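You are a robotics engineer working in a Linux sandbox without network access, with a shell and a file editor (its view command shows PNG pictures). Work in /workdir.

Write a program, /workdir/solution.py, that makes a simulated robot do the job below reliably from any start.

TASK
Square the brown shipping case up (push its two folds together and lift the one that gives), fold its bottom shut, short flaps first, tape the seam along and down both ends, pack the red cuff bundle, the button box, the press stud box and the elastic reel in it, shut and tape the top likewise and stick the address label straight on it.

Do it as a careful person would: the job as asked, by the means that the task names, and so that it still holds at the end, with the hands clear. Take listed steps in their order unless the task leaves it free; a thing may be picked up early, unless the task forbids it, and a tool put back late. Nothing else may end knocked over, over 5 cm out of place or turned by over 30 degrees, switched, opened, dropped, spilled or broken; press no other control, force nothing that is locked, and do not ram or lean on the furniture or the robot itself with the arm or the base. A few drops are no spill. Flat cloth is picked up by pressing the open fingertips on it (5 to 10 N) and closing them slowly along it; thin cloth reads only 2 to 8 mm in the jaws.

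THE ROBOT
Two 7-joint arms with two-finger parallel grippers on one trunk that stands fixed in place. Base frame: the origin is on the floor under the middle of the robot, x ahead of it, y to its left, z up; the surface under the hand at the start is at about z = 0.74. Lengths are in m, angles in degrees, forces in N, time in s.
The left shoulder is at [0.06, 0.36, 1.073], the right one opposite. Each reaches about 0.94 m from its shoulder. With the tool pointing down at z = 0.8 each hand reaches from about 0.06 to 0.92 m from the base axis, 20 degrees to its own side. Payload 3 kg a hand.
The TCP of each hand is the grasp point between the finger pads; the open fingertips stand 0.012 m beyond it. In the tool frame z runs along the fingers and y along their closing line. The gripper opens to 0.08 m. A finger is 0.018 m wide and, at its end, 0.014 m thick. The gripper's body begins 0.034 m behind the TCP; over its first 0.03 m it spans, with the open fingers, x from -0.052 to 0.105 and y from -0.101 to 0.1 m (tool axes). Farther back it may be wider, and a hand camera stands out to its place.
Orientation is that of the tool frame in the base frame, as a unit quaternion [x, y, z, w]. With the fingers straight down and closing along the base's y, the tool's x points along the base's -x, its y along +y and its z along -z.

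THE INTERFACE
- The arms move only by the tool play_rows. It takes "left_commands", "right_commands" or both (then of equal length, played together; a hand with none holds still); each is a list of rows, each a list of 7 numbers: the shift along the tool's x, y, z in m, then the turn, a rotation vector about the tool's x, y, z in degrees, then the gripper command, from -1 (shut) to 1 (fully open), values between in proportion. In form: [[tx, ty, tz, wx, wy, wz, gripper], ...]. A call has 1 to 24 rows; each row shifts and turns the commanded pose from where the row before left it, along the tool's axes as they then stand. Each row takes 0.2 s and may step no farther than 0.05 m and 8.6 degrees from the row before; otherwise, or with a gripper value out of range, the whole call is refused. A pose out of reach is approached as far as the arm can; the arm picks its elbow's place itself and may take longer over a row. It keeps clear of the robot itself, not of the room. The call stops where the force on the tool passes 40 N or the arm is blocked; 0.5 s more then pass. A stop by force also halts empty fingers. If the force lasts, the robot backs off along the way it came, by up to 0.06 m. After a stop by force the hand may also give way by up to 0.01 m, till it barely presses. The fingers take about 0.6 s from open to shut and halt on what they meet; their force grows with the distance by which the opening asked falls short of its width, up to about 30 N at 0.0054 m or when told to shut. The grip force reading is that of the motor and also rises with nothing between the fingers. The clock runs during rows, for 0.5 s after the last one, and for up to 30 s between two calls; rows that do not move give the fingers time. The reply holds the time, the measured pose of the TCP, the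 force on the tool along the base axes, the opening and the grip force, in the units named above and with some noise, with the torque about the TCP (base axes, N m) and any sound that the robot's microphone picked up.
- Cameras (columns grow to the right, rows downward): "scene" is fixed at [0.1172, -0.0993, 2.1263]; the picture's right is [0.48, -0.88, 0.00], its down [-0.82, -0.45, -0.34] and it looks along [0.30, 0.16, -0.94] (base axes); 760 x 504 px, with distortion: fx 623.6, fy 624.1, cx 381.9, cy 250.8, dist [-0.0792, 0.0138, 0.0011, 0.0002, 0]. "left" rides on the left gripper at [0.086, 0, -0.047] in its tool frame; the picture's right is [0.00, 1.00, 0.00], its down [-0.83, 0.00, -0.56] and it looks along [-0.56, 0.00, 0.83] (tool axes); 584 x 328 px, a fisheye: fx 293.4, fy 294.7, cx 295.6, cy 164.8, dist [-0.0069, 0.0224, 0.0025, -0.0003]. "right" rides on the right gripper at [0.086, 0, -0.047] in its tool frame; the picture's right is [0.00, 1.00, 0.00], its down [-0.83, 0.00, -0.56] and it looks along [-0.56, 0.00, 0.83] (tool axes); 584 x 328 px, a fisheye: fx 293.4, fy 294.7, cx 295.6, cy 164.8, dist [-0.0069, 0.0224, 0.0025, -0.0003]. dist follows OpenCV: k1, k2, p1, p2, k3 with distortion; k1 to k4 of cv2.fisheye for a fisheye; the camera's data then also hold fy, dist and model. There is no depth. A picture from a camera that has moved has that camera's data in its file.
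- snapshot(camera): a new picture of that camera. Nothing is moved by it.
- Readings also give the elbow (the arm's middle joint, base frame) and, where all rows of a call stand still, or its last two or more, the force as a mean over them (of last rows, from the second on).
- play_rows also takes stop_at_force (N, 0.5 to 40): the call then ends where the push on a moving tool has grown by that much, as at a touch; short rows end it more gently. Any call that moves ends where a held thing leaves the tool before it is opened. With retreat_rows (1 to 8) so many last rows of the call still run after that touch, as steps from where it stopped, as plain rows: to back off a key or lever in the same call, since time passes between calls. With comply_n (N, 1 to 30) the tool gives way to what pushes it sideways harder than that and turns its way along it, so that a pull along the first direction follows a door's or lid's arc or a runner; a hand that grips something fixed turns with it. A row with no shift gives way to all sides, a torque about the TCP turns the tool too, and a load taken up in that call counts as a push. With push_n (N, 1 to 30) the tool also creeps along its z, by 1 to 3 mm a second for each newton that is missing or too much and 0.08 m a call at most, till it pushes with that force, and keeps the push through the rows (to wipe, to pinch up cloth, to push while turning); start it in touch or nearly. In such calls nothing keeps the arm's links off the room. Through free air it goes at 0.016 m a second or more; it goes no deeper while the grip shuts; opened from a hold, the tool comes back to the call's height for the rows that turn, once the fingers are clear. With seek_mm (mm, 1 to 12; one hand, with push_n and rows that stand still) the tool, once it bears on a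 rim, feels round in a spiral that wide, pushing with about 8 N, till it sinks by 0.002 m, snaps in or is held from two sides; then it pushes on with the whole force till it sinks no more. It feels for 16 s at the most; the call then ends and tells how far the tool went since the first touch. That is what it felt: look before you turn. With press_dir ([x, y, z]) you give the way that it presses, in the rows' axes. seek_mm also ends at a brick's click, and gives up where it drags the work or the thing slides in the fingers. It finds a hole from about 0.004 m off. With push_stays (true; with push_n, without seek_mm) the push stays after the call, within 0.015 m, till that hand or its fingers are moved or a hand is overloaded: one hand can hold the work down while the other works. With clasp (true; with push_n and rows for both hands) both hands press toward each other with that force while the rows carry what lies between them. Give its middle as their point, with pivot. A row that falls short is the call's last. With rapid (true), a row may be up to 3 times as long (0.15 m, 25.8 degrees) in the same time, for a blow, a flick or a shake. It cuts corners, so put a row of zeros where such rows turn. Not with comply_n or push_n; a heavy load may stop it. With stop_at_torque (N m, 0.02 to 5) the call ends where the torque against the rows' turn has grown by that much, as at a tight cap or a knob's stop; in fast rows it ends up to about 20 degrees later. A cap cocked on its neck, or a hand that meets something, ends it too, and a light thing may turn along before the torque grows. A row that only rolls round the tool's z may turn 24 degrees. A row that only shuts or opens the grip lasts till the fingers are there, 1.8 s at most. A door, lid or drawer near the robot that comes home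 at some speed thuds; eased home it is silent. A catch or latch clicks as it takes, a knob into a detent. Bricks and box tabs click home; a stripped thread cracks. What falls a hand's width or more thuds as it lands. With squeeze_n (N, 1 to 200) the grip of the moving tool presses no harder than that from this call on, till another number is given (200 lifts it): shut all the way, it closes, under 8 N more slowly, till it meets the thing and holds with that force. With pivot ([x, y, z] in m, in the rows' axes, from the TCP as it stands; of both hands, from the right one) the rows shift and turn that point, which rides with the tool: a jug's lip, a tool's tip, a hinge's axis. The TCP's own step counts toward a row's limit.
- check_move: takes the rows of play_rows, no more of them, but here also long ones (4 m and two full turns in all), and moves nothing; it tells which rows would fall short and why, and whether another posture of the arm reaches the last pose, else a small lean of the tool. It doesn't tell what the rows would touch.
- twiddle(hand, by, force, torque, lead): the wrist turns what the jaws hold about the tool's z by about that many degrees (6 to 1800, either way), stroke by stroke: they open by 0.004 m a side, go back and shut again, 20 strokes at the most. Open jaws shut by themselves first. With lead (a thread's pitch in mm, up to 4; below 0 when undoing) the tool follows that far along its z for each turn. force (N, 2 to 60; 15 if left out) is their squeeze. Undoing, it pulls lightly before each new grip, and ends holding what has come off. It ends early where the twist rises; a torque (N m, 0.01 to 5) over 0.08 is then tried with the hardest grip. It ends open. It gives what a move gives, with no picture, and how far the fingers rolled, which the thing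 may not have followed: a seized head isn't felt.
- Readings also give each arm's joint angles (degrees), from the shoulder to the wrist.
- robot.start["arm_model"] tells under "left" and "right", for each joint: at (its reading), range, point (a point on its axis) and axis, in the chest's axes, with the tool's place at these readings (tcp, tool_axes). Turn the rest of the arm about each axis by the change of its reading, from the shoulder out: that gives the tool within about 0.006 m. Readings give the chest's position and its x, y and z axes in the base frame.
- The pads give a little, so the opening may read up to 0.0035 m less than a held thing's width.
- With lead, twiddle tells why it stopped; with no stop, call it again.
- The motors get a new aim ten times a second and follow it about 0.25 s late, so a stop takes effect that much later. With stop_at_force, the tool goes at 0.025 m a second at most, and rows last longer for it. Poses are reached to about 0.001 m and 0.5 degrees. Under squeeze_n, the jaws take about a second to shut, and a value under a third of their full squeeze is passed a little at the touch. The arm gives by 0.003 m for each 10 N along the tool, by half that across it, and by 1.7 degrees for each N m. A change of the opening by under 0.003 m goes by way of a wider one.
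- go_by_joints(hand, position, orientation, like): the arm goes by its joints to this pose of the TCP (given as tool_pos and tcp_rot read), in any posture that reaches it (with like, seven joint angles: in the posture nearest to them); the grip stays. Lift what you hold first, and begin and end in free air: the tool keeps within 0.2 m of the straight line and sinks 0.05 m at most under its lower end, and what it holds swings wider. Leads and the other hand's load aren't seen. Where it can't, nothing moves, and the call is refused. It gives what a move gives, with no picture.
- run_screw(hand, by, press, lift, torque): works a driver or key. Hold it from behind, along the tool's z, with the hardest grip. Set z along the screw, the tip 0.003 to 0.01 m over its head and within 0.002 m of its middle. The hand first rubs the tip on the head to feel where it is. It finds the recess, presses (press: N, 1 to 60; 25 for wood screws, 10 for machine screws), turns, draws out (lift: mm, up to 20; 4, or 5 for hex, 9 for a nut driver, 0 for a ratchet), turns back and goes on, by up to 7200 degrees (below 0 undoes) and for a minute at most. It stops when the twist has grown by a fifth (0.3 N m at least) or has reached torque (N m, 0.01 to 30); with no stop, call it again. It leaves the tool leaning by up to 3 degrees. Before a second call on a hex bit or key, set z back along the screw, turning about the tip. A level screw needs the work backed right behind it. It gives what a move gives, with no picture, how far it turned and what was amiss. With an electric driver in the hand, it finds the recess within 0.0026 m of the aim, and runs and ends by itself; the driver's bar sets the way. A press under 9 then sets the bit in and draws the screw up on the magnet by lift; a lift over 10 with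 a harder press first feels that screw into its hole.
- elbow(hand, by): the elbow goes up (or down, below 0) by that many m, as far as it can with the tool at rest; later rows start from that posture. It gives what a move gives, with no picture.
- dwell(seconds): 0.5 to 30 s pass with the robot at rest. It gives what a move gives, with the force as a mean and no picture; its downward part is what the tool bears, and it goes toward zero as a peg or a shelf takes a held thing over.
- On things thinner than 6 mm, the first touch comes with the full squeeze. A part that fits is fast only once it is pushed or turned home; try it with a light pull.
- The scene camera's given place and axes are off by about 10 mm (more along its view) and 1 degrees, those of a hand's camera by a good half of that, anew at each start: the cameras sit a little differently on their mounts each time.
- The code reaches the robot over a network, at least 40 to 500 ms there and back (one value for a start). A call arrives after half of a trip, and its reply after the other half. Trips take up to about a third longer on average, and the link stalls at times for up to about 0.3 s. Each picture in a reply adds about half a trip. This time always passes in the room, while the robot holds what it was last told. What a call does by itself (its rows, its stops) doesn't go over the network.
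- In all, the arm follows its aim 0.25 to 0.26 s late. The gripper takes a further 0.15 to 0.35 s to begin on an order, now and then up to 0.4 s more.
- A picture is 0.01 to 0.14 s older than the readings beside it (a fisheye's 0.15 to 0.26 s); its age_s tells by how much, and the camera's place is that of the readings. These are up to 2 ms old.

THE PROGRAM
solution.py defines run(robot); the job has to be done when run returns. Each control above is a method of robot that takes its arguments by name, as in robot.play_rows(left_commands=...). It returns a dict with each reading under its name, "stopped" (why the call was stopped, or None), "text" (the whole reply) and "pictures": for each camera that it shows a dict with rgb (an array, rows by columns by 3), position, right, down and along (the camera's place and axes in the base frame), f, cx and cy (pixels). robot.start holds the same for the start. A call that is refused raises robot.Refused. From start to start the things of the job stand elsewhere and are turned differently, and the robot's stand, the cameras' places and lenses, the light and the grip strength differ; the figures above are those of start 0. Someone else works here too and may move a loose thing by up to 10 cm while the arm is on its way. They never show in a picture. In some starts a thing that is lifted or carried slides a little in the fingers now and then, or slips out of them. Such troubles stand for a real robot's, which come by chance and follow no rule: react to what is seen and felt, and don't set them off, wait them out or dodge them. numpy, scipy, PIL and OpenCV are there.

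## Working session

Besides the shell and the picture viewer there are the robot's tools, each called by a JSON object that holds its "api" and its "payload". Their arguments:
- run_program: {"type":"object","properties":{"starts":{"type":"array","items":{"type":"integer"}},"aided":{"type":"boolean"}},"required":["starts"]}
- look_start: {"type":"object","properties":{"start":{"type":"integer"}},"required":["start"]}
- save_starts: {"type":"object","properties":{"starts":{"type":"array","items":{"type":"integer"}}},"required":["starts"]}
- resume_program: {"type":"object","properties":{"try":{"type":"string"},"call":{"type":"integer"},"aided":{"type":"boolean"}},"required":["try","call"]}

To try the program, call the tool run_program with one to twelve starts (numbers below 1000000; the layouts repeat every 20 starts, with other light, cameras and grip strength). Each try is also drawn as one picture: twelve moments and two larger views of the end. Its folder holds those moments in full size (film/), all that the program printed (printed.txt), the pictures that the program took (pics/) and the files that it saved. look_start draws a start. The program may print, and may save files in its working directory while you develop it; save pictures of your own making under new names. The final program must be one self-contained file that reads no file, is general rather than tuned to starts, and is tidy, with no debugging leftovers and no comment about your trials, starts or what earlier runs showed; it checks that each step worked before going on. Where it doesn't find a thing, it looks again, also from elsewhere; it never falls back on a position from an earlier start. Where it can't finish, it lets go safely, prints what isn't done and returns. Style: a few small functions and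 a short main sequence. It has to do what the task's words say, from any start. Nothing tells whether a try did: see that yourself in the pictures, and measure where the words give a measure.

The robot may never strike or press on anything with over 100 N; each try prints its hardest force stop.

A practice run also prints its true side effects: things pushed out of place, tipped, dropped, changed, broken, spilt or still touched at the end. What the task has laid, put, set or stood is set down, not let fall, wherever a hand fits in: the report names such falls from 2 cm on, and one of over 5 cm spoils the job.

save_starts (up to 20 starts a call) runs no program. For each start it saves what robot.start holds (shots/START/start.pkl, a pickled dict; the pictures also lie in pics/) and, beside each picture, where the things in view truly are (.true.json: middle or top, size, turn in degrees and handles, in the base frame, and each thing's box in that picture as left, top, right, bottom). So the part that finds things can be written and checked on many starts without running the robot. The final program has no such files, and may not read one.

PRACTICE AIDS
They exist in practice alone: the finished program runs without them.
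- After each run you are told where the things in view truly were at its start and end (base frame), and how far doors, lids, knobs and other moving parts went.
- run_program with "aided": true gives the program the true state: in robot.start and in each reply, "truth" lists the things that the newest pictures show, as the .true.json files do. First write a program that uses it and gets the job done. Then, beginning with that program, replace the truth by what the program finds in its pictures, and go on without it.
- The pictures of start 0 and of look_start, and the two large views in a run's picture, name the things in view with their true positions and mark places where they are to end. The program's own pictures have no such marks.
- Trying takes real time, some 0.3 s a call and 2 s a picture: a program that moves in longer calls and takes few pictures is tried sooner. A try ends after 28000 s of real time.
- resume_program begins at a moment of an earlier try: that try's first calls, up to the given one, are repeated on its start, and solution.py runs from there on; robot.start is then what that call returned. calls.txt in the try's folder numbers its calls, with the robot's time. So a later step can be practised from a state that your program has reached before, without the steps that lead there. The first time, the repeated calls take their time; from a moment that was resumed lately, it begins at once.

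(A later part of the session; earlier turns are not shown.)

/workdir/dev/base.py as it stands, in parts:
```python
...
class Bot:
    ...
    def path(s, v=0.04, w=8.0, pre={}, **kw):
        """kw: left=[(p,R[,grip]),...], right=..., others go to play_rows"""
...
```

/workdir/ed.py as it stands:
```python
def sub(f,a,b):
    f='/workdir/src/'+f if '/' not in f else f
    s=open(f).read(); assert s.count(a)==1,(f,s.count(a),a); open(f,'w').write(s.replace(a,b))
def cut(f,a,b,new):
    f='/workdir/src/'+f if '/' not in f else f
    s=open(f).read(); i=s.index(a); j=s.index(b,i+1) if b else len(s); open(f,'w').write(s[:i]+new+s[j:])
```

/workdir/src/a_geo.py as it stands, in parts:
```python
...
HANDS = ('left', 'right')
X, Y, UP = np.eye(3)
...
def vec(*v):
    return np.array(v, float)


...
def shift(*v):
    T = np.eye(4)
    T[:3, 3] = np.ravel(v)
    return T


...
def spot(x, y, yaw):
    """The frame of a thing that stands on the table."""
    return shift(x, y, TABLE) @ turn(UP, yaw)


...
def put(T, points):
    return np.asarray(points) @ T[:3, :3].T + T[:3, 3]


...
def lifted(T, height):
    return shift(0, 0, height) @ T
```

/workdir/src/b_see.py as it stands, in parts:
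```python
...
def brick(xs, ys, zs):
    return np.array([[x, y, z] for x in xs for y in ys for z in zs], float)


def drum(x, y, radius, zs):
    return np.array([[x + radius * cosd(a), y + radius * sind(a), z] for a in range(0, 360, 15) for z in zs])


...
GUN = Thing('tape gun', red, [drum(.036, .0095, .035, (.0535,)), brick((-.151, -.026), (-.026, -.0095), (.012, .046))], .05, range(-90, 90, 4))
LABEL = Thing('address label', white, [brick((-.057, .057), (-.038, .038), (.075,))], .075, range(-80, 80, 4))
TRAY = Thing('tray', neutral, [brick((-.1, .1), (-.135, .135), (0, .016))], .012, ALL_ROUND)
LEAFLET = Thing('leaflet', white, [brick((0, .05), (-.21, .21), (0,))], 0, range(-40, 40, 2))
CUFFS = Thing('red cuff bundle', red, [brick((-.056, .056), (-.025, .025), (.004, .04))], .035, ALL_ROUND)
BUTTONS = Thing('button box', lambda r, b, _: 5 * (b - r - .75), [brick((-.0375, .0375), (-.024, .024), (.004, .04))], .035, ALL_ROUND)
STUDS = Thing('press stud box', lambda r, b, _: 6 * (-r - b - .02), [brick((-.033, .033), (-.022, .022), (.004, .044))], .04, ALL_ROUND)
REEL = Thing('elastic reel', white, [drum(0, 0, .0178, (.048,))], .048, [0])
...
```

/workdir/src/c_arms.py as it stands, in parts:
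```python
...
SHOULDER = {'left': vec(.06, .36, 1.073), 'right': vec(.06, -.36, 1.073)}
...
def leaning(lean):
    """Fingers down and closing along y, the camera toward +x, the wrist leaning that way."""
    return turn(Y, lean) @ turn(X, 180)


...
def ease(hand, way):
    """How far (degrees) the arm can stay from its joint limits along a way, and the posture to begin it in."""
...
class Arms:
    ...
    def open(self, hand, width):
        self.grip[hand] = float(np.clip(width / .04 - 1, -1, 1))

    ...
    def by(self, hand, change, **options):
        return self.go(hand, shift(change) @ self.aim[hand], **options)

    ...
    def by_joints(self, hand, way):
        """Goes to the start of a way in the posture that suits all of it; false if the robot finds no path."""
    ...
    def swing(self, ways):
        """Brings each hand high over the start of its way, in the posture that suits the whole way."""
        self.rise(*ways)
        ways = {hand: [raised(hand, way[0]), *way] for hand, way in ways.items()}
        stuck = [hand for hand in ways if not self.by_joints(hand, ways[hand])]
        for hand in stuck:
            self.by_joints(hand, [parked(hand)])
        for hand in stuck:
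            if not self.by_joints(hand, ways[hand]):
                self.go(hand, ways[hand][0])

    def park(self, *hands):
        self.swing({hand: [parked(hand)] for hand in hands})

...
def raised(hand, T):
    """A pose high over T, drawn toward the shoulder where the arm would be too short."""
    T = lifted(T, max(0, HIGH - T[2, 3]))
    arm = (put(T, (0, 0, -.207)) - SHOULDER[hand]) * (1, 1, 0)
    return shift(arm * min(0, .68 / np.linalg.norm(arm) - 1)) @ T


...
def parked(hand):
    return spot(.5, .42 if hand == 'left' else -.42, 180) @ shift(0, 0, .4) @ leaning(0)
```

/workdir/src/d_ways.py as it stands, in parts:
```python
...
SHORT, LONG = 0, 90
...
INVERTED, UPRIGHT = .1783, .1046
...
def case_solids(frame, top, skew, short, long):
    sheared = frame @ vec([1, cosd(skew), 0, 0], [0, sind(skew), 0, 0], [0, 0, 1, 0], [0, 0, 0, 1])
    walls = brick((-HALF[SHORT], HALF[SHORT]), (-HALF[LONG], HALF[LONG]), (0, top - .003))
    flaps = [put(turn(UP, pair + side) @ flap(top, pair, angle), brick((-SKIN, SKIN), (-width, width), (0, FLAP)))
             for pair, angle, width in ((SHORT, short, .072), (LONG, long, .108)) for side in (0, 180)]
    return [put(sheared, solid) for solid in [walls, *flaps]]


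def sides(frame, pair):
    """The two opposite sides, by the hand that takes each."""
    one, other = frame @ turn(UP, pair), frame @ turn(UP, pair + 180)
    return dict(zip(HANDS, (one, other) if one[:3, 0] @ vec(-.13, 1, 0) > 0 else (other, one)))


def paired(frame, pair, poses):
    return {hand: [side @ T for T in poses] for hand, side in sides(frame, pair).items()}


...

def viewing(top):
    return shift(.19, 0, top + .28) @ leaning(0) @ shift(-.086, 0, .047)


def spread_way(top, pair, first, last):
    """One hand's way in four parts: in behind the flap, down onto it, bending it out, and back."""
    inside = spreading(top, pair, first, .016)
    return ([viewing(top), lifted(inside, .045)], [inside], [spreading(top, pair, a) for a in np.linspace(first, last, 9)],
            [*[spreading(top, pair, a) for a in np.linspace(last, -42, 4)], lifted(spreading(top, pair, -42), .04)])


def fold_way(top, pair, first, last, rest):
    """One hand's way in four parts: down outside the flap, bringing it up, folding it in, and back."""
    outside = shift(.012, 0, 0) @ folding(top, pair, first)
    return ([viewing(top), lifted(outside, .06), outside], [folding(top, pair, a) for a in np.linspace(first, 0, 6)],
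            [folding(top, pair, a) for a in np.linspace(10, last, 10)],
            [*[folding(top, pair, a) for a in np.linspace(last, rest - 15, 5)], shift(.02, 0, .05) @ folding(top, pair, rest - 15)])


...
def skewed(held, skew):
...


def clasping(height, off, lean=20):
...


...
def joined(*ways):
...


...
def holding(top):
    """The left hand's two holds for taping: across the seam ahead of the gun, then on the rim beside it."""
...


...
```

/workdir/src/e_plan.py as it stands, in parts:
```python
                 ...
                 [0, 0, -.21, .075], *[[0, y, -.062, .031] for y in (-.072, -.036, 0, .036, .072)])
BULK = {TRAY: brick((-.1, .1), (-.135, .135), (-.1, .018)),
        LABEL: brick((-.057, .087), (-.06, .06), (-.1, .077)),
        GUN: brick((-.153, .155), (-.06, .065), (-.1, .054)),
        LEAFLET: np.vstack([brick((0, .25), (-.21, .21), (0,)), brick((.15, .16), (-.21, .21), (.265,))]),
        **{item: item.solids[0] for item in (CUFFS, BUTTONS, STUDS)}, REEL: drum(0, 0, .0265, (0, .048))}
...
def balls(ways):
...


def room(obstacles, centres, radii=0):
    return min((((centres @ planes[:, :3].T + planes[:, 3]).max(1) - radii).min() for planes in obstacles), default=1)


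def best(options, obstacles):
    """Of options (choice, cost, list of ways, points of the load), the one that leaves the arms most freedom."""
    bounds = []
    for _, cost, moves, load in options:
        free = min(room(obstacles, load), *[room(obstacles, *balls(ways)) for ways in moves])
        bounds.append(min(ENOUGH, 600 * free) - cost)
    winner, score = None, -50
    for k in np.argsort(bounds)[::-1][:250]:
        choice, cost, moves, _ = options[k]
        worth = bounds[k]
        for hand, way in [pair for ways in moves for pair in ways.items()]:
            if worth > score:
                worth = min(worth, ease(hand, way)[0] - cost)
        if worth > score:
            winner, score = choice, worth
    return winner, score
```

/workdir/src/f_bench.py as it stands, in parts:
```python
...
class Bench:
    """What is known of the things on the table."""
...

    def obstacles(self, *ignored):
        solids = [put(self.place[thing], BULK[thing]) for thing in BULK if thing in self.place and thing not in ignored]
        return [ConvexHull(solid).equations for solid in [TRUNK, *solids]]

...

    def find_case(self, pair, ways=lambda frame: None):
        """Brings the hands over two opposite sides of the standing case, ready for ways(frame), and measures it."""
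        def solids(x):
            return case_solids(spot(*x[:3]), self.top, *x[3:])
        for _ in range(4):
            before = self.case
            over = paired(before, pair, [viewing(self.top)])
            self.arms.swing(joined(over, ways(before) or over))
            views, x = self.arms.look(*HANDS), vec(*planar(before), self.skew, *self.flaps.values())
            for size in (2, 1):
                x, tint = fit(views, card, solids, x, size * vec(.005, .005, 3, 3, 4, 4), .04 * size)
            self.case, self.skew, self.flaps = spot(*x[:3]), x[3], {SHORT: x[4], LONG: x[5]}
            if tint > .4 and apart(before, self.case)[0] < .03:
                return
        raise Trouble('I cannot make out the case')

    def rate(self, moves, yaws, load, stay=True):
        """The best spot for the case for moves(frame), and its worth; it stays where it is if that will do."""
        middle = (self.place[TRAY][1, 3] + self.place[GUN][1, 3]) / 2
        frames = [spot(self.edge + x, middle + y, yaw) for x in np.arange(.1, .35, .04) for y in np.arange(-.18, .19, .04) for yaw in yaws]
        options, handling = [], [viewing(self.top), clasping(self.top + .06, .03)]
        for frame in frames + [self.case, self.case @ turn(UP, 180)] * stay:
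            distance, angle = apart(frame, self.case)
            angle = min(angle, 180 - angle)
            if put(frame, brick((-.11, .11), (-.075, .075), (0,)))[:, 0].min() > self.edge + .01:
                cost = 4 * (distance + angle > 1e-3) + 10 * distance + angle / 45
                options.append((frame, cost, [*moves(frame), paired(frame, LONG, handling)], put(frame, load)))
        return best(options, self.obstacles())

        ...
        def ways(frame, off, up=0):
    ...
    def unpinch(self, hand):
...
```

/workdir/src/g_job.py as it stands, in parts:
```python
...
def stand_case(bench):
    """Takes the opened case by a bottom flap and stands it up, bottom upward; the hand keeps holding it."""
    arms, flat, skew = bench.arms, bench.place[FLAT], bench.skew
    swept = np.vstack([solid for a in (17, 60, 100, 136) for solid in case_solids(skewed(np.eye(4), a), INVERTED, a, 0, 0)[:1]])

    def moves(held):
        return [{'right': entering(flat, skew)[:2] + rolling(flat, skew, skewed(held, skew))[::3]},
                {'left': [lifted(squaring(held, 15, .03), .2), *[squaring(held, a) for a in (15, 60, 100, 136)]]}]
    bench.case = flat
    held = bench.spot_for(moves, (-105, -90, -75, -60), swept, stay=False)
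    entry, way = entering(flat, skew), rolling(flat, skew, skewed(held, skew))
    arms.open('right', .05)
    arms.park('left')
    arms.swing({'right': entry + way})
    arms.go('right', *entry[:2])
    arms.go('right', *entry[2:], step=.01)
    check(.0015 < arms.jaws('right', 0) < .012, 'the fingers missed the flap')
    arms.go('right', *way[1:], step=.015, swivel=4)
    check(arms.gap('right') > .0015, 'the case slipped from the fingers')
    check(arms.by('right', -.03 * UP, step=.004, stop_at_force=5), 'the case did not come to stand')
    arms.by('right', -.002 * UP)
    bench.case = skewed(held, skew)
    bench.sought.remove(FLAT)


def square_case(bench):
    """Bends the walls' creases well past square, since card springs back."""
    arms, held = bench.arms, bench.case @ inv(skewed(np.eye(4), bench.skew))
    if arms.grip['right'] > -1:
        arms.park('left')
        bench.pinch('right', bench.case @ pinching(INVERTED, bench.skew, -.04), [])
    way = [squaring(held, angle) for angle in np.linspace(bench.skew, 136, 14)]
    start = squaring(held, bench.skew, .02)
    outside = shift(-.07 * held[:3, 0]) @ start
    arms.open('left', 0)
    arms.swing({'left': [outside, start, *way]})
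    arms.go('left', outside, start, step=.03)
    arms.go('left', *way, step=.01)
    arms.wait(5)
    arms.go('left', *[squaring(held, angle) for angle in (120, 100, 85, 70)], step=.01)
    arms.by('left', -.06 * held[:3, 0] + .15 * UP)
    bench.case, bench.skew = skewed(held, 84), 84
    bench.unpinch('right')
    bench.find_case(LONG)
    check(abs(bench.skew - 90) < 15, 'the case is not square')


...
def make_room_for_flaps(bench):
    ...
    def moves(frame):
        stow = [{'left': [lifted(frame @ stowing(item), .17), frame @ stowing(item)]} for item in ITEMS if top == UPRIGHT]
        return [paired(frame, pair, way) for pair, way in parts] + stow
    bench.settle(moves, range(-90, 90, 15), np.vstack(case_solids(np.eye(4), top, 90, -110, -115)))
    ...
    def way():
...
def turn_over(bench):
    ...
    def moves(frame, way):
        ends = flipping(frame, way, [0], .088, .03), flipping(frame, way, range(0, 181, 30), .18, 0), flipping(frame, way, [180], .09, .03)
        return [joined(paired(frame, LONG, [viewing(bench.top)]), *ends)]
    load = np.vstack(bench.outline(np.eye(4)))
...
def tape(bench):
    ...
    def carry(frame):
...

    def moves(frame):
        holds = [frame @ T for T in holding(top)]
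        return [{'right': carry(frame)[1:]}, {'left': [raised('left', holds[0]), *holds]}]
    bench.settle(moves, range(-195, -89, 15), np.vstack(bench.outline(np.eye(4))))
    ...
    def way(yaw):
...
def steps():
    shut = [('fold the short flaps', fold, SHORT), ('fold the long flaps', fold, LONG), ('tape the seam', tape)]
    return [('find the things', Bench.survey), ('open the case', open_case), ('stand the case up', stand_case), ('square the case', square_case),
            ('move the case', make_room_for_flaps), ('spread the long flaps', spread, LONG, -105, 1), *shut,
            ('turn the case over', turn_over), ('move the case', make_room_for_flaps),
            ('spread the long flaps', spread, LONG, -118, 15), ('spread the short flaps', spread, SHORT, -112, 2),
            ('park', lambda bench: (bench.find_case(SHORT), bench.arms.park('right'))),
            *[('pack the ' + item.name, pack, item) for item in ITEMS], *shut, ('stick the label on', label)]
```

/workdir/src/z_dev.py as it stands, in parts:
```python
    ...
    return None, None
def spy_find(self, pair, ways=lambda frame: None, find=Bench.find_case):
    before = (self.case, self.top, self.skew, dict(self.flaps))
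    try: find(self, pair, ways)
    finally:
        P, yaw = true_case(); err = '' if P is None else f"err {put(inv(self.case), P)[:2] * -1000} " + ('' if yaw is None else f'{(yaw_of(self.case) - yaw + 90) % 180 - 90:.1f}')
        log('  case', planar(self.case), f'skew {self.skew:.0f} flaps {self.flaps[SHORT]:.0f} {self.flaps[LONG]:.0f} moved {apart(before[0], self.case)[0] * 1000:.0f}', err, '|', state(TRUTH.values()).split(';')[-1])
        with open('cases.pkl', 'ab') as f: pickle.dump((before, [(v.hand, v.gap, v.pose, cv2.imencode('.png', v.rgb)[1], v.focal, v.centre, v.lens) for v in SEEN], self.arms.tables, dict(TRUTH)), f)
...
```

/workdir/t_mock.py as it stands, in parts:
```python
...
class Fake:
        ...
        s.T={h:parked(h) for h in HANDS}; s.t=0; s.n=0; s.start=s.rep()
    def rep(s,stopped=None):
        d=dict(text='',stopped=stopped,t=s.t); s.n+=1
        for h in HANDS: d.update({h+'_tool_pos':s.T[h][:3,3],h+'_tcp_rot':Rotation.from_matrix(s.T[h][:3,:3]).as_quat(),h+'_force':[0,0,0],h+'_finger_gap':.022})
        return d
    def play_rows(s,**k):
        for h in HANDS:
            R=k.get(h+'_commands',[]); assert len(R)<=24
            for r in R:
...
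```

```bash
cd /workdir; python3 - <<'E'
import sys; sys.path.insert(0,'/workdir')
from ed import *
# arm-arm clearance
cut('e_plan.py',"BULK = {","TRUNK",'''BULK = [(TRAY, brick((-.1, .1), (-.135, .135), (-.1, .018))),
        (LABEL, brick((-.057, .087), (-.06, .06), (-.1, .077))),
        (GUN, brick((-.153, 0), (-.03, -.005), (-.1, .047))),
        (GUN, np.vstack([drum(.036, .0095, .056, (-.1, .054)), drum(.1415, -.0505, .014, (-.1, .054))])),
        (LEAFLET, np.vstack([brick((0, .25), (-.21, .21), (0,)), brick((.15, .16), (-.21, .21), (.265,))])),
        (REEL, drum(0, 0, .0265, (0, .048))), *[(item, item.solids[0]) for item in (CUFFS, BUTTONS, STUDS)]]
''')
sub('f_bench.py',"[put(self.place[thing], BULK[thing]) for thing in BULK if thing in self.place and thing not in ignored]","[put(self.place[thing], solid) for thing, solid in BULK if thing in self.place]")
sub('f_bench.py',"def obstacles(self, *ignored):","def obstacles(self):")
sub('e_plan.py',"def room(",'''def arm_line(hand, way):
    """Points along each pose's arm from the wrist back to the elbow, with the elbow up."""
    poses, shoulder = np.array(way), SHOULDER[hand]
    flange, top = (poses[:, :3, 3] - back * poses[:, :3, 2] for back in (.15, .22))
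    ahead = (top - shoulder) * (1, 1, 0)
    wrist = top - .088 * ahead / np.linalg.norm(ahead, axis=1)[:, None]
    reach = np.linalg.norm(wrist - shoulder, axis=1)[:, None]
    along = (reach ** 2 - .047) / (2 * reach)
    elbow = shoulder + (wrist - shoulder) * along / reach + UP * np.sqrt(np.maximum(.107 - along ** 2, 0))
    return np.stack([flange, top, *[wrist + share * (elbow - wrist) for share in (0, .15, .3, .45, .6, .8)]], 1)


def elbow_room(ways):
    if len(ways) < 2:
        return 1
    left, right = (arm_line(hand, ways[hand]) for hand in HANDS)
    return np.linalg.norm(left[:, :, None] - right[:, None], axis=3).min() - .16


def room(''')
sub('e_plan.py',"*[room(obstacles, *balls(ways)) for ways in moves])","*[min(room(obstacles, *balls(ways)), elbow_room(ways)) for ways in moves])")
sub('e_plan.py',"ease(hand, way)[0] - cost","ease(hand, [raised(hand, way[0]), *way])[0] - cost")
cut('d_ways.py',"def viewing","def spread_way",'''def viewing(frame, pair, top):
    over = shift(.104, 0, top + .235) @ leaning(0)
    return {hand: [raised(hand, side @ over)] for hand, side in sides(frame, pair).items()}


''')
sub('d_ways.py',"([viewing(top), lifted(inside, .045)]","([lifted(inside, .045)]")
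sub('d_ways.py',"([viewing(top), lifted(outside, .06), outside]","([lifted(outside, .06), outside]")
sub('g_job.py',"return [paired(frame, pair, way) for pair, way in parts] + stow","return [joined(viewing(frame, pair, top), paired(frame, pair, way)) for pair, way in parts] + stow")
sub('g_job.py',"paired(frame, LONG, [viewing(bench.top)])","viewing(frame, LONG, bench.top)")
sub('f_bench.py',"options, handling = [], [viewing(self.top), clasping(self.top + .06, .03)]","options = []")
sub('f_bench.py',"[*moves(frame), paired(frame, LONG, handling)], put(frame, load)))","[*moves(frame), *handling(frame) * clasped], put(frame, load)))")
sub('f_bench.py',"def rate(self, moves, yaws, load, stay=True):","def rate(self, moves, yaws, load, stay=True, clasped=True):")
sub('f_bench.py',"""        middle = (self""","""        def handling(frame):
            return [joined(viewing(frame, LONG, self.top), paired(frame, LONG, [clasping(self.top - .027, .02)]))]
        middle = (self""")
cut('f_bench.py',"    def find_case","            views, x =",'''    def find_case(self, pair=None, ways=None):
        """Brings the hands over two opposite sides of the standing case, ready for ways(frame), and measures it."""
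        def solids(x):
            return case_solids(spot(*x[:3]), self.top, *x[3:])
        for _ in range(4):
            before = self.case
            over = viewing(shift(before[:3, 3]), LONG, self.top) if pair is None else viewing(before, pair, self.top)
            self.arms.swing(joined(over, ways(before)) if ways else over)
''')
sub('g_job.py',"""np.vstack([solid for a in (17, 60, 100, 136) for solid in case_solids(skewed(np.eye(4), a), INVERTED, a, 0, 0)[:1]])""","""np.vstack([case_solids(skewed(np.eye(4), a), INVERTED, a, 0, 0)[0] for a in (17, 60, 100, 136)])""")
sub('g_job.py',"swept, stay=False)","swept, stay=False, clasped=False)")
sub('g_job.py',"""    bench.case, bench.skew = skewed(held, 84), 84
    bench.unpinch('right')
    bench.find_case(LONG)""","""    arms.by('right', .012 * UP, step=.004, still=5)
    arms.by('right', -.03 * UP, step=.004, stop_at_force=3)
    bench.case, bench.skew = skewed(held, 88), 88
    bench.unpinch('right')
    bench.find_case()""")
sub('g_job.py',"""    bench.find_case(LONG)
    arms.park('left')
    arms.open('right', .052)""","""    bench.find_case()
    arms.park('left')
    arms.open('right', .052)""")
sub('g_job.py',"""    bench.find_case(LONG)
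    arms.park('left')
    arms.open('right', .03)""","""    bench.find_case()
    arms.park('left')
    arms.open('right', .03)""")
sub('g_job.py',"(bench.find_case(SHORT), bench.arms.park('right'))","(bench.find_case(), bench.arms.park('right'))")
sub('g_job.py',"""        holds = [frame @ T for T in holding(top)]
        return [{'right': carry(frame)[1:]}, {'left': [raised('left', holds[0]), *holds]}]""","""        (ahead, rim), way = (frame @ T for T in holding(top)), carry(frame)
        return [{'right': way[1:]}, {'left': [ahead, ahead, rim, rim, rim], 'right': [way[k] for k in (3, 4, 5, 6, 7)]}]""")
sub('c_arms.py',"""        for hand in stuck:
            self.by_joints(hand, [parked(hand)])
""","""        stuck = [hand for hand in stuck if len(stuck) == len(ways) or not self.by_joints(hand, ways[hand])]
        for hand in stuck:
            self.by_joints(hand, [parked(hand)])
""")
sub('z_dev.py',"def spy_find(self, pair, ways=lambda frame: None, find=Bench.find_case):","def spy_find(self, pair=None, ways=None, find=Bench.find_case):")
sub('/workdir/t_mock.py',"    def rep(s,stopped=None):\n","""    def rep(s,stopped=None):
        e=elbow_room({h:[s.T[h]] for h in HANDS})
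        if e<.01:
            f=sys._getframe(); N=[]
            while f: N.append(f.f_code.co_name); f=f.f_back
            out.append(f'ARMS{e*1000:.0f}:'+N[-2][:6])
""")
E
pkill -f t_mock; (python3 t_mock.py 'range(0,20,2)' > mock_a.txt 2>&1 &) ; (python3 t_mock.py 'range(1,20,2)' > mock_b.txt 2>&1 &); sleep 100; cat mock_a.txt mock_b.txt | sed 's/| pack [0-9]*//g'
```

```text
0 | open_ (0.47,-0.01,-86)9 (0.55,-0.03,-105)14 | stand (0.55,-0.08,-105)11 | squar ARMS-36:square | make_ (0.55,-0.08,-45)4 r14 | tape (0.63,0.00,-180)4 | turn_ (0.55,-0.08,0)11 | make_ (0.51,-0.04,-30)3 r15     | tape (0.59,0.08,-165)8 | label (0.59,0.08,15)16 t 1017 calls 399
2 | open_ (0.43,0.09,-54)-10 (0.47,0.13,-54)6 | stand (0.47,0.00,-105)4 | squar ARMS-36:square | make_ (0.55,0.04,45)3 r15 | sprea ARMS-122:spread | tape (0.59,0.16,-165)10 | turn_ (0.47,0.04,0)10 | make_ (0.51,0.04,30)2 r15     | tape (0.59,0.16,-165)10 | label (0.59,0.16,15)16 t 1014 calls 399
4 | open_ (0.56,-0.03,-106)6 (0.56,-0.03,-106)6 | stand (0.55,-0.14,-105)11 | squar ARMS-36:square | make_ (0.59,-0.14,-45)3 r14 | tape (0.63,0.06,-180)7 | turn_ (0.47,-0.10,0)10 | make_ (0.55,0.02,-30)1 r15     | tape (0.59,0.10,-165)10 | label (0.59,0.10,15)16 t 1001 calls 391
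1 | open_ (0.53,0.00,-76)-4 (0.61,-0.06,-105)13 | stand (0.59,-0.12,-105)11 | squar ARMS-36:square | make_ (0.59,-0.12,-45)4 r14 | tape (0.63,0.04,-180)9 | turn_ (0.59,-0.08,-30)10 | make_ (0.55,-0.04,-30)1 r16     | tape (0.63,0.04,-180)10 | label (0.59,0.04,15)11 t 1023 calls 400
3 | open_ (0.59,-0.01,-72)-1 (0.61,-0.05,-90)14 | stand (0.60,-0.08,-105)11 | squar ARMS-39:square | make_ (0.60,-0.08,-45)4 r14 | tape (0.64,0.04,-180)10 | turn_ (0.56,-0.04,15)11 | make_ (0.56,0.00,30)4 r16     | tape (0.64,0.04,-165)11 | label (0.64,0.04,30)12 t 1037 calls 408
5 | open_ (0.46,-0.06,-94)-5 (0.54,-0.04,-94)6 | stand (0.50,-0.14,-105)4 | squar ARMS-36:square | make_ (0.54,-0.06,-45)3 r14 | tape (0.54,0.06,-150)-1 | turn_ (0.54,-0.06,-15)10 | make_ (0.54,-0.06,-30)-1 r16 | sprea ARMS9:spread     | fold ARMS9:fold | tape (0.54,0.06,-150)2 | label (0.54,0.02,15)11 t 1017 calls 400
```

```bash
cd /workdir; python3 - <<'E'
import sys; sys.path.insert(0,'/workdir')
from ed import *
sub('e_plan.py',"    return np.linalg.norm(left[:, :, None] - right[:, None], axis=3).min() - .16","    radii = vec(.055, .06, .07, .095, .095, .095, .09, .08)\n    return (np.linalg.norm(left[:, :, None] - right[:, None], axis=3) - radii - radii[:, None]).min()")
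sub('/workdir/t_mock.py',"if e<.01:","if e<-.03:")
E
pkill -f t_mock; (python3 t_mock.py 'range(0,20,2)' > mock_a.txt 2>&1 &) ; (python3 t_mock.py 'range(1,20,2)' > mock_b.txt 2>&1 &); ./mk last=10; sleep 70; cat mock_a.txt mock_b.txt | sed 's/| pack [0-9]*//g'
```

```text
1375 lines
0 | open_ (0.47,-0.01,-86)9 (0.55,-0.03,-105)14 | stand (0.55,-0.08,-105)11 | make_ (0.59,-0.04,-45)10 r14 | tape (0.63,0.00,-180)5 | turn_ (0.55,-0.08,0)11 | make_ (0.55,0.04,45)5 r14     | tape (0.59,0.08,-165)9 | label (0.59,0.08,15)16 t 1017 calls 399
2 | open_ (0.43,0.09,-54)-10 (0.47,0.13,-54)6 | stand (0.47,0.00,-105)4 | make_ (0.59,0.04,45)10 r15 | sprea ARMS-77:spread | tape (0.59,0.16,-165)10 | turn_ (0.47,0.04,0)10 | make_ (0.59,0.08,60)2 r14     [r-99 find_case] CRASH Trouble('a pose is out of reach') t 734 calls 274
1 | open_ (0.53,0.00,-76)-4 (0.61,-0.06,-105)13 | stand (0.59,-0.12,-105)11 | make_ (0.59,-0.08,-45)10 r14 | tape (0.63,0.04,-180)9 | turn_ (0.59,-0.08,-30)10 | make_ (0.55,-0.08,-60)3 r15     | tape (0.63,0.04,-180)9 | label (0.59,0.04,15)11 t 1022 calls 400
3 | open_ (0.59,-0.01,-72)-1 (0.61,-0.05,-90)14 | stand (0.60,-0.08,-105)11 | make_ (0.60,-0.08,-45)11 r14 | tape (0.64,0.04,-180)10 | turn_ (0.56,-0.04,15)11 | make_ (0.56,0.00,45)6 r15     | tape (0.64,0.04,-165)10 | label (0.64,0.04,30)12 t 1039 calls 408
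```

{"api": "run_program", "payload": {"starts": [40,42,55,47], "aided": true}}

```text
start 40: the program ran to its end; ended at 532 s after 237 calls; force stops 0; side effects: none; picture: runs/047_start40/film.png
truly, at the start (base frame, m): brown shipping case middle [0.533, 0.014, 0.742], turned -86.0 degrees; red cuff bundle middle [0.605, 0.292, 0.762], turned -173.0 degrees; brown shipping case inside top [0.488, 0.01, 0.818], turned -86.0 degrees; button box middle [0.593, 0.42, 0.762], turned -89.0 degrees; press stud box middle [0.509, 0.412, 0.764], turned -81.0 degrees; elastic reel middle [0.52, 0.277, 0.766], turned -175.0 degrees; address label middle [0.751, -0.3, 0.815], turned -90.0 degrees; brown shipping case back top flap middle [0.632, -0.13, 0.751], turned to 0.0 degrees (shut 90.0, open 0.0); brown shipping case back wall middle [0.543, -0.136, 0.751], turned to 178.0 degrees (shut 90.0, open 0.0); label feeder middle [0.777, -0.3, 0.777], turned -90.0 degrees; brown shipping case back bottom flap middle [0.454, -0.142, 0.751], turned to 0.0 degrees (shut 90.0, open 0.0); grey trims tray middle [0.558, 0.346, 0.748], turned -175.0 degrees; brown shipping case front top flap middle [0.621, 0.02, 0.742], turned to 0.0 degrees (shut 90.0, open 0.0); brown shipping case left top flap middle [0.615, 0.055, 0.748], turned to 0.0 degrees (shut 90.0, open 0.0); brown shipping case left wall middle [0.53, 0.049, 0.748], turned to 2.0 degrees (shut 90.0, open 0.0); shipping case leaflet middle [0.857, 0.07, 0.873], turned -90.0 degrees
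truly, at the end (base frame, m): brown shipping case middle [0.482, -0.118, 0.792], turned -165.0 degrees; red cuff bundle middle [0.605, 0.292, 0.762], turned -173.0 degrees; brown shipping case inside top [0.462, -0.044, 0.748], turned -165.0 degrees; button box middle [0.593, 0.42, 0.762], turned -89.0 degrees; press stud box middle [0.509, 0.412, 0.764], turned -81.0 degrees; elastic reel middle [0.52, 0.277, 0.766], turned -175.0 degrees; address label middle [0.751, -0.3, 0.815], turned -90.0 degrees; brown shipping case back top flap middle [0.442, 0.03, 0.881], turned to 0.2 degrees (shut 90.0, open 0.0); brown shipping case front top flap middle [0.482, -0.117, 0.881], turned to 1.1 degrees (shut 90.0, open 0.0); brown shipping case left top flap middle [0.571, -0.015, 0.877], turned to -1.1 degrees (shut 90.0, open 0.0); brown shipping case right top flap middle [0.354, -0.073, 0.877], turned to 0.6 degrees (shut 90.0, open 0.0); brown shipping case back wall middle [0.442, 0.03, 0.792], turned to 90.3 degrees (shut 90.0, open 0.0); brown shipping case left wall middle [0.57, -0.015, 0.792], turned to 89.7 degrees (shut 90.0, open 0.0); brown shipping case right wall middle [0.354, -0.073, 0.792], turned to 89.7 degrees (shut 90.0, open 0.0); brown shipping case back bottom flap middle [0.452, -0.007, 0.742], turned to 90.1 degrees (shut 90.0, open 0.0); brown shipping case front bottom flap middle [0.472, -0.081, 0.742], turned to 90.0 degrees (shut 90.0, open 0.0)
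truly, parts that move: brown shipping case back top flap turns from 90 (shut) to 0 (open) degrees: 0 at the start, -0.3 to 1.9 on the way, 0.2 at the end; brown shipping case back wall turns from 90 (shut) to 0 (open) degrees: 178 at the start, 45 to 178 on the way, 90.3 at the end; brown shipping case back bottom flap turns from 90 (shut) to 0 (open) degrees: 0 at the start, -103 to 90.3 on the way, 90.1 at the end; brown shipping case front top flap turns from 90 (shut) to 0 (open) degrees: 0 at the start, 0 to 1.8 on the way, 1.1 at the end; brown shipping case left top flap turns from 90 (shut) to 0 (open) degrees: 0 at the start, -1.4 to 0 on the way, -1.1 at the end; brown shipping case left wall turns from 90 (shut) to 0 (open) degrees: 2 at the start, 2 to 135 on the way, 89.7 at the end; brown shipping case front bottom flap turns from 90 (shut) to 0 (open) degrees: 0 at the start, -104 to 90.3 on the way, 90 at the end; brown shipping case left bottom flap turns from 90 (shut) to 0 (open) degrees: 0 at the start, 0 to 137.4 on the way, 89.8 at the end

start 42: the program ran to its end; ended at 404 s after 167 calls; force stops 0; side effects: none; picture: runs/047_start42/film.png
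truly, at the start (base frame, m): brown shipping case middle [0.454, 0.087, 0.742], turned -54.0 degrees; red cuff bundle middle [0.48, 0.381, 0.762], turned 73.0 degrees; brown shipping case inside top [0.418, 0.061, 0.818], turned -54.0 degrees; button box middle [0.602, 0.34, 0.762], turned 157.0 degrees; press stud box middle [0.629, 0.421, 0.764], turned 165.0 degrees; elastic reel middle [0.501, 0.465, 0.766], turned 71.0 degrees; address label middle [0.713, -0.165, 0.815], turned -55.0 degrees; brown shipping case back wall middle [0.542, -0.034, 0.751], turned to 178.0 degrees (shut 90.0, open 0.0); brown shipping case back top flap middle [0.614, 0.018, 0.751], turned to 0.0 degrees (shut 90.0, open 0.0); brown shipping case back bottom flap middle [0.47, -0.086, 0.751], turned to 0.0 degrees (shut 90.0, open 0.0); brown shipping case left wall middle [0.433, 0.116, 0.748], turned to 2.0 degrees (shut 90.0, open 0.0); brown shipping case front top flap middle [0.526, 0.139, 0.742], turned to 0.0 degrees (shut 90.0, open 0.0); brown shipping case front bottom flap middle [0.382, 0.035, 0.742], turned to 0.0 degrees (shut 90.0, open 0.0); grey trims tray middle [0.549, 0.402, 0.748], turned 71.0 degrees; brown shipping case left top flap middle [0.502, 0.165, 0.748], turned to 0.0 degrees (shut 90.0, open 0.0); brown shipping case left bottom flap middle [0.365, 0.066, 0.748], turned to 0.0 degrees (shut 90.0, open 0.0)
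truly, at the end (base frame, m): brown shipping case middle [0.622, 0.165, 0.866], turned -179.0 degrees; red cuff bundle middle [0.48, 0.381, 0.762], turned 73.0 degrees; brown shipping case inside top [0.624, 0.088, 0.911], turned -179.0 degrees; button box middle [0.602, 0.34, 0.762], turned 157.0 degrees; press stud box middle [0.629, 0.421, 0.764], turned 165.0 degrees; elastic reel middle [0.501, 0.465, 0.766], turned 71.0 degrees; address label middle [0.713, -0.165, 0.815], turned -55.0 degrees; red tape gun middle [0.526, -0.351, 0.769], turned 5.0 degrees; brown shipping case right bottom flap middle [0.55, 0.086, 0.917], turned to 83.6 degrees (shut 90.0, open 0.0); brown shipping case front bottom flap middle [0.621, 0.202, 0.91], turned to -101.0 degrees (shut 90.0, open 0.0); brown shipping case left bottom flap middle [0.698, 0.09, 0.918], turned to 82.8 degrees (shut 90.0, open 0.0); brown shipping case back bottom flap middle [0.627, -0.026, 0.91], turned to -100.8 degrees (shut 90.0, open 0.0); brown shipping case right wall middle [0.512, 0.085, 0.866], turned to 90.1 degrees (shut 90.0, open 0.0); brown shipping case back wall middle [0.626, 0.011, 0.866], turned to 89.9 degrees (shut 90.0, open 0.0); brown shipping case left wall middle [0.736, 0.091, 0.866], turned to 90.1 degrees (shut 90.0, open 0.0); brown shipping case right top flap middle [0.513, 0.085, 0.782], turned to 1.1 degrees (shut 90.0, open 0.0)
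truly, parts that move: brown shipping case back wall turns from 90 (shut) to 0 (open) degrees: 178 at the start, 45 to 178 on the way, 89.9 at the end; brown shipping case back top flap turns from 90 (shut) to 0 (open) degrees: 0 at the start, -1.7 to 1.3 on the way, -0.8 at the end; brown shipping case back bottom flap turns from 90 (shut) to 0 (open) degrees: 0 at the start, -170 to 0.2 on the way, -100.8 at the end; brown shipping case left wall turns from 90 (shut) to 0 (open) degrees: 2 at the start, 2 to 135 on the way, 90.1 at the end; brown shipping case front top flap turns from 90 (shut) to 0 (open) degrees: 0 at the start, -1.4 to 2.9 on the way, 0.3 at the end; brown shipping case front bottom flap turns from 90 (shut) to 0 (open) degrees: 0 at the start, -170 to 0.2 on the way, -101 at the end; brown shipping case left top flap turns from 90 (shut) to 0 (open) degrees: 0 at the start, -1.4 to 0 on the way, -1 at the end; brown shipping case left bottom flap turns from 90 (shut) to 0 (open) degrees: 0 at the start, 0 to 137.1 on the way, 82.8 at the end

start 55: the program ran to its end; ended at 514 s after 230 calls; force stops 0; side effects: none; picture: runs/047_start55/film.png
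truly, at the start (base frame, m): brown shipping case middle [0.522, 0.045, 0.742], turned -101.0 degrees; red cuff bundle middle [0.52, 0.424, 0.762], turned 75.0 degrees; brown shipping case inside top [0.478, 0.053, 0.818], turned -101.0 degrees; button box middle [0.642, 0.388, 0.762], turned 159.0 degrees; press stud box middle [0.666, 0.469, 0.764], turned 167.0 degrees; elastic reel middle [0.537, 0.509, 0.766], turned 73.0 degrees; address label middle [0.853, -0.194, 0.815], turned -78.0 degrees; brown shipping case back top flap middle [0.581, -0.119, 0.751], turned to 0.0 degrees (shut 90.0, open 0.0); brown shipping case front top flap middle [0.609, 0.029, 0.742], turned to 0.0 degrees (shut 90.0, open 0.0); brown shipping case left top flap middle [0.612, 0.064, 0.748], turned to 0.0 degrees (shut 90.0, open 0.0); brown shipping case back wall middle [0.494, -0.102, 0.751], turned to 178.0 degrees (shut 90.0, open 0.0); brown shipping case left wall middle [0.529, 0.08, 0.748], turned to 2.0 degrees (shut 90.0, open 0.0); grey trims tray middle [0.587, 0.448, 0.748], turned 73.0 degrees; brown shipping case back bottom flap middle [0.407, -0.086, 0.751], turned to 0.0 degrees (shut 90.0, open 0.0); brown shipping case front bottom flap middle [0.435, 0.062, 0.742], turned to 0.0 degrees (shut 90.0, open 0.0); brown shipping case left bottom flap middle [0.445, 0.095, 0.748], turned to 0.0 degrees (shut 90.0, open 0.0)
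truly, at the end (base frame, m): brown shipping case middle [0.623, 0.136, 0.792], turned 14.0 degrees; red cuff bundle middle [0.52, 0.424, 0.762], turned 75.0 degrees; brown shipping case inside top [0.641, 0.062, 0.748], turned 14.0 degrees; button box middle [0.642, 0.388, 0.762], turned 159.0 degrees; press stud box middle [0.666, 0.469, 0.764], turned 167.0 degrees; elastic reel middle [0.537, 0.509, 0.766], turned 73.0 degrees; address label middle [0.853, -0.194, 0.815], turned -78.0 degrees; brown shipping case front top flap middle [0.623, 0.136, 0.881], turned to 0.6 degrees (shut 90.0, open 0.0); brown shipping case back top flap middle [0.661, -0.012, 0.881], turned to 0.2 degrees (shut 90.0, open 0.0); brown shipping case left top flap middle [0.533, 0.034, 0.877], turned to -1.1 degrees (shut 90.0, open 0.0); brown shipping case right top flap middle [0.749, 0.089, 0.877], turned to 0.9 degrees (shut 90.0, open 0.0); brown shipping case back wall middle [0.661, -0.012, 0.792], turned to 90.2 degrees (shut 90.0, open 0.0); brown shipping case left wall middle [0.533, 0.034, 0.792], turned to 89.8 degrees (shut 90.0, open 0.0); brown shipping case right wall middle [0.75, 0.089, 0.792], turned to 89.8 degrees (shut 90.0, open 0.0); brown shipping case front bottom flap middle [0.632, 0.099, 0.742], turned to 90.1 degrees (shut 90.0, open 0.0); brown shipping case back bottom flap middle [0.651, 0.025, 0.742], turned to 90.0 degrees (shut 90.0, open 0.0)
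truly, parts that move: brown shipping case back top flap turns from 90 (shut) to 0 (open) degrees: 0 at the start, -0.9 to 2.3 on the way, 0.2 at the end; brown shipping case front top flap turns from 90 (shut) to 0 (open) degrees: 0 at the start, -0.4 to 2.2 on the way, 0.6 at the end; brown shipping case left top flap turns from 90 (shut) to 0 (open) degrees: 0 at the start, -1.4 to 0 on the way, -1.1 at the end; brown shipping case back wall turns from 90 (shut) to 0 (open) degrees: 178 at the start, 45 to 178 on the way, 90.2 at the end; brown shipping case left wall turns from 90 (shut) to 0 (open) degrees: 2 at the start, 2 to 135 on the way, 89.8 at the end; brown shipping case back bottom flap turns from 90 (shut) to 0 (open) degrees: 0 at the start, -102.2 to 90.3 on the way, 90 at the end; brown shipping case front bottom flap turns from 90 (shut) to 0 (open) degrees: 0 at the start, -104.8 to 90.3 on the way, 90.1 at the end; brown shipping case left bottom flap turns from 90 (shut) to 0 (open) degrees: 0 at the start, 0 to 136.4 on the way, 89.8 at the end

start 47: the program ran to its end; ended at 114 s after 53 calls; force stops 0; side effects: none; picture: runs/047_start47/film.png
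truly, at the start (base frame, m): brown shipping case middle [0.504, -0.179, 0.742], turned -78.0 degrees; red cuff bundle middle [0.62, 0.134, 0.762], turned -101.0 degrees; brown shipping case inside top [0.461, -0.189, 0.818], turned -78.0 degrees; button box middle [0.495, 0.162, 0.762], turned -17.0 degrees; press stud box middle [0.476, 0.08, 0.764], turned -9.0 degrees; elastic reel middle [0.607, 0.048, 0.766], turned -103.0 degrees; address label middle [0.788, -0.35, 0.815], turned -97.0 degrees; grey trims tray middle [0.554, 0.106, 0.748], turned -103.0 degrees; brown shipping case back wall middle [0.537, -0.326, 0.751], turned to 178.0 degrees (shut 90.0, open 0.0); brown shipping case back top flap middle [0.623, -0.307, 0.751], turned to 0.0 degrees (shut 90.0, open 0.0); brown shipping case back bottom flap middle [0.45, -0.345, 0.751], turned to 0.0 degrees (shut 90.0, open 0.0); brown shipping case left wall middle [0.497, -0.145, 0.748], turned to 2.0 degrees (shut 90.0, open 0.0); brown shipping case front top flap middle [0.591, -0.16, 0.742], turned to 0.0 degrees (shut 90.0, open 0.0); brown shipping case front bottom flap middle [0.418, -0.199, 0.742], turned to 0.0 degrees (shut 90.0, open 0.0); brown shipping case left top flap middle [0.58, -0.127, 0.748], turned to 0.0 degrees (shut 90.0, open 0.0); brown shipping case left bottom flap middle [0.414, -0.163, 0.748], turned to 0.0 degrees (shut 90.0, open 0.0)
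truly, at the end (base frame, m): brown shipping case middle [0.523, -0.218, 0.742], turned -75.0 degrees; red cuff bundle middle [0.62, 0.134, 0.762], turned -101.0 degrees; brown shipping case inside top [0.48, -0.23, 0.818], turned -75.0 degrees; button box middle [0.495, 0.162, 0.762], turned -17.0 degrees; press stud box middle [0.476, 0.08, 0.764], turned -9.0 degrees; elastic reel middle [0.607, 0.048, 0.766], turned -103.0 degrees; address label middle [0.788, -0.35, 0.815], turned -97.0 degrees; brown shipping case back bottom flap middle [0.473, -0.377, 0.797], turned to 0.0 degrees (shut 90.0, open 0.0); brown shipping case right bottom flap middle [0.487, -0.415, 0.767], turned to -0.0 degrees (shut 90.0, open 0.0); brown shipping case back wall middle [0.559, -0.355, 0.797], turned to 160.0 degrees (shut 90.0, open 0.0); brown shipping case front bottom flap middle [0.437, -0.241, 0.742], turned to 0.1 degrees (shut 90.0, open 0.0); brown shipping case left bottom flap middle [0.431, -0.201, 0.771], turned to 0.0 degrees (shut 90.0, open 0.0); brown shipping case left wall middle [0.513, -0.18, 0.771], turned to 20.0 degrees (shut 90.0, open 0.0); brown shipping case back top flap middle [0.645, -0.332, 0.797], turned to 0.0 degrees (shut 90.0, open 0.0); brown shipping case left top flap middle [0.595, -0.158, 0.771], turned to 0.0 degrees (shut 90.0, open 0.0); brown shipping case front top flap middle [0.609, -0.196, 0.742], turned to 0.1 degrees (shut 90.0, open 0.0)
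truly, parts that move: brown shipping case back wall turns from 90 (shut) to 0 (open) degrees: 178 at the start, 129.2 to 178 on the way, 160 at the end; brown shipping case back top flap turns from 90 (shut) to 0 (open) degrees: 0 at the start, 0 to 0 on the way, 0 at the end; brown shipping case back bottom flap turns from 90 (shut) to 0 (open) degrees: 0 at the start, 0 to 0 on the way, 0 at the end; brown shipping case left wall turns from 90 (shut) to 0 (open) degrees: 2 at the start, 2 to 50.8 on the way, 20 at the end; brown shipping case front top flap turns from 90 (shut) to 0 (open) degrees: 0 at the start, 0 to 0.1 on the way, 0.1 at the end; brown shipping case front bottom flap turns from 90 (shut) to 0 (open) degrees: 0 at the start, 0 to 0.1 on the way, 0.1 at the end; brown shipping case left top flap turns from 90 (shut) to 0 (open) degrees: 0 at the start, 0 to 0 on the way, 0 at the end; brown shipping case left bottom flap turns from 90 (shut) to 0 (open) degrees: 0 at the start, 0 to 0 on the way, 0 at the end
```

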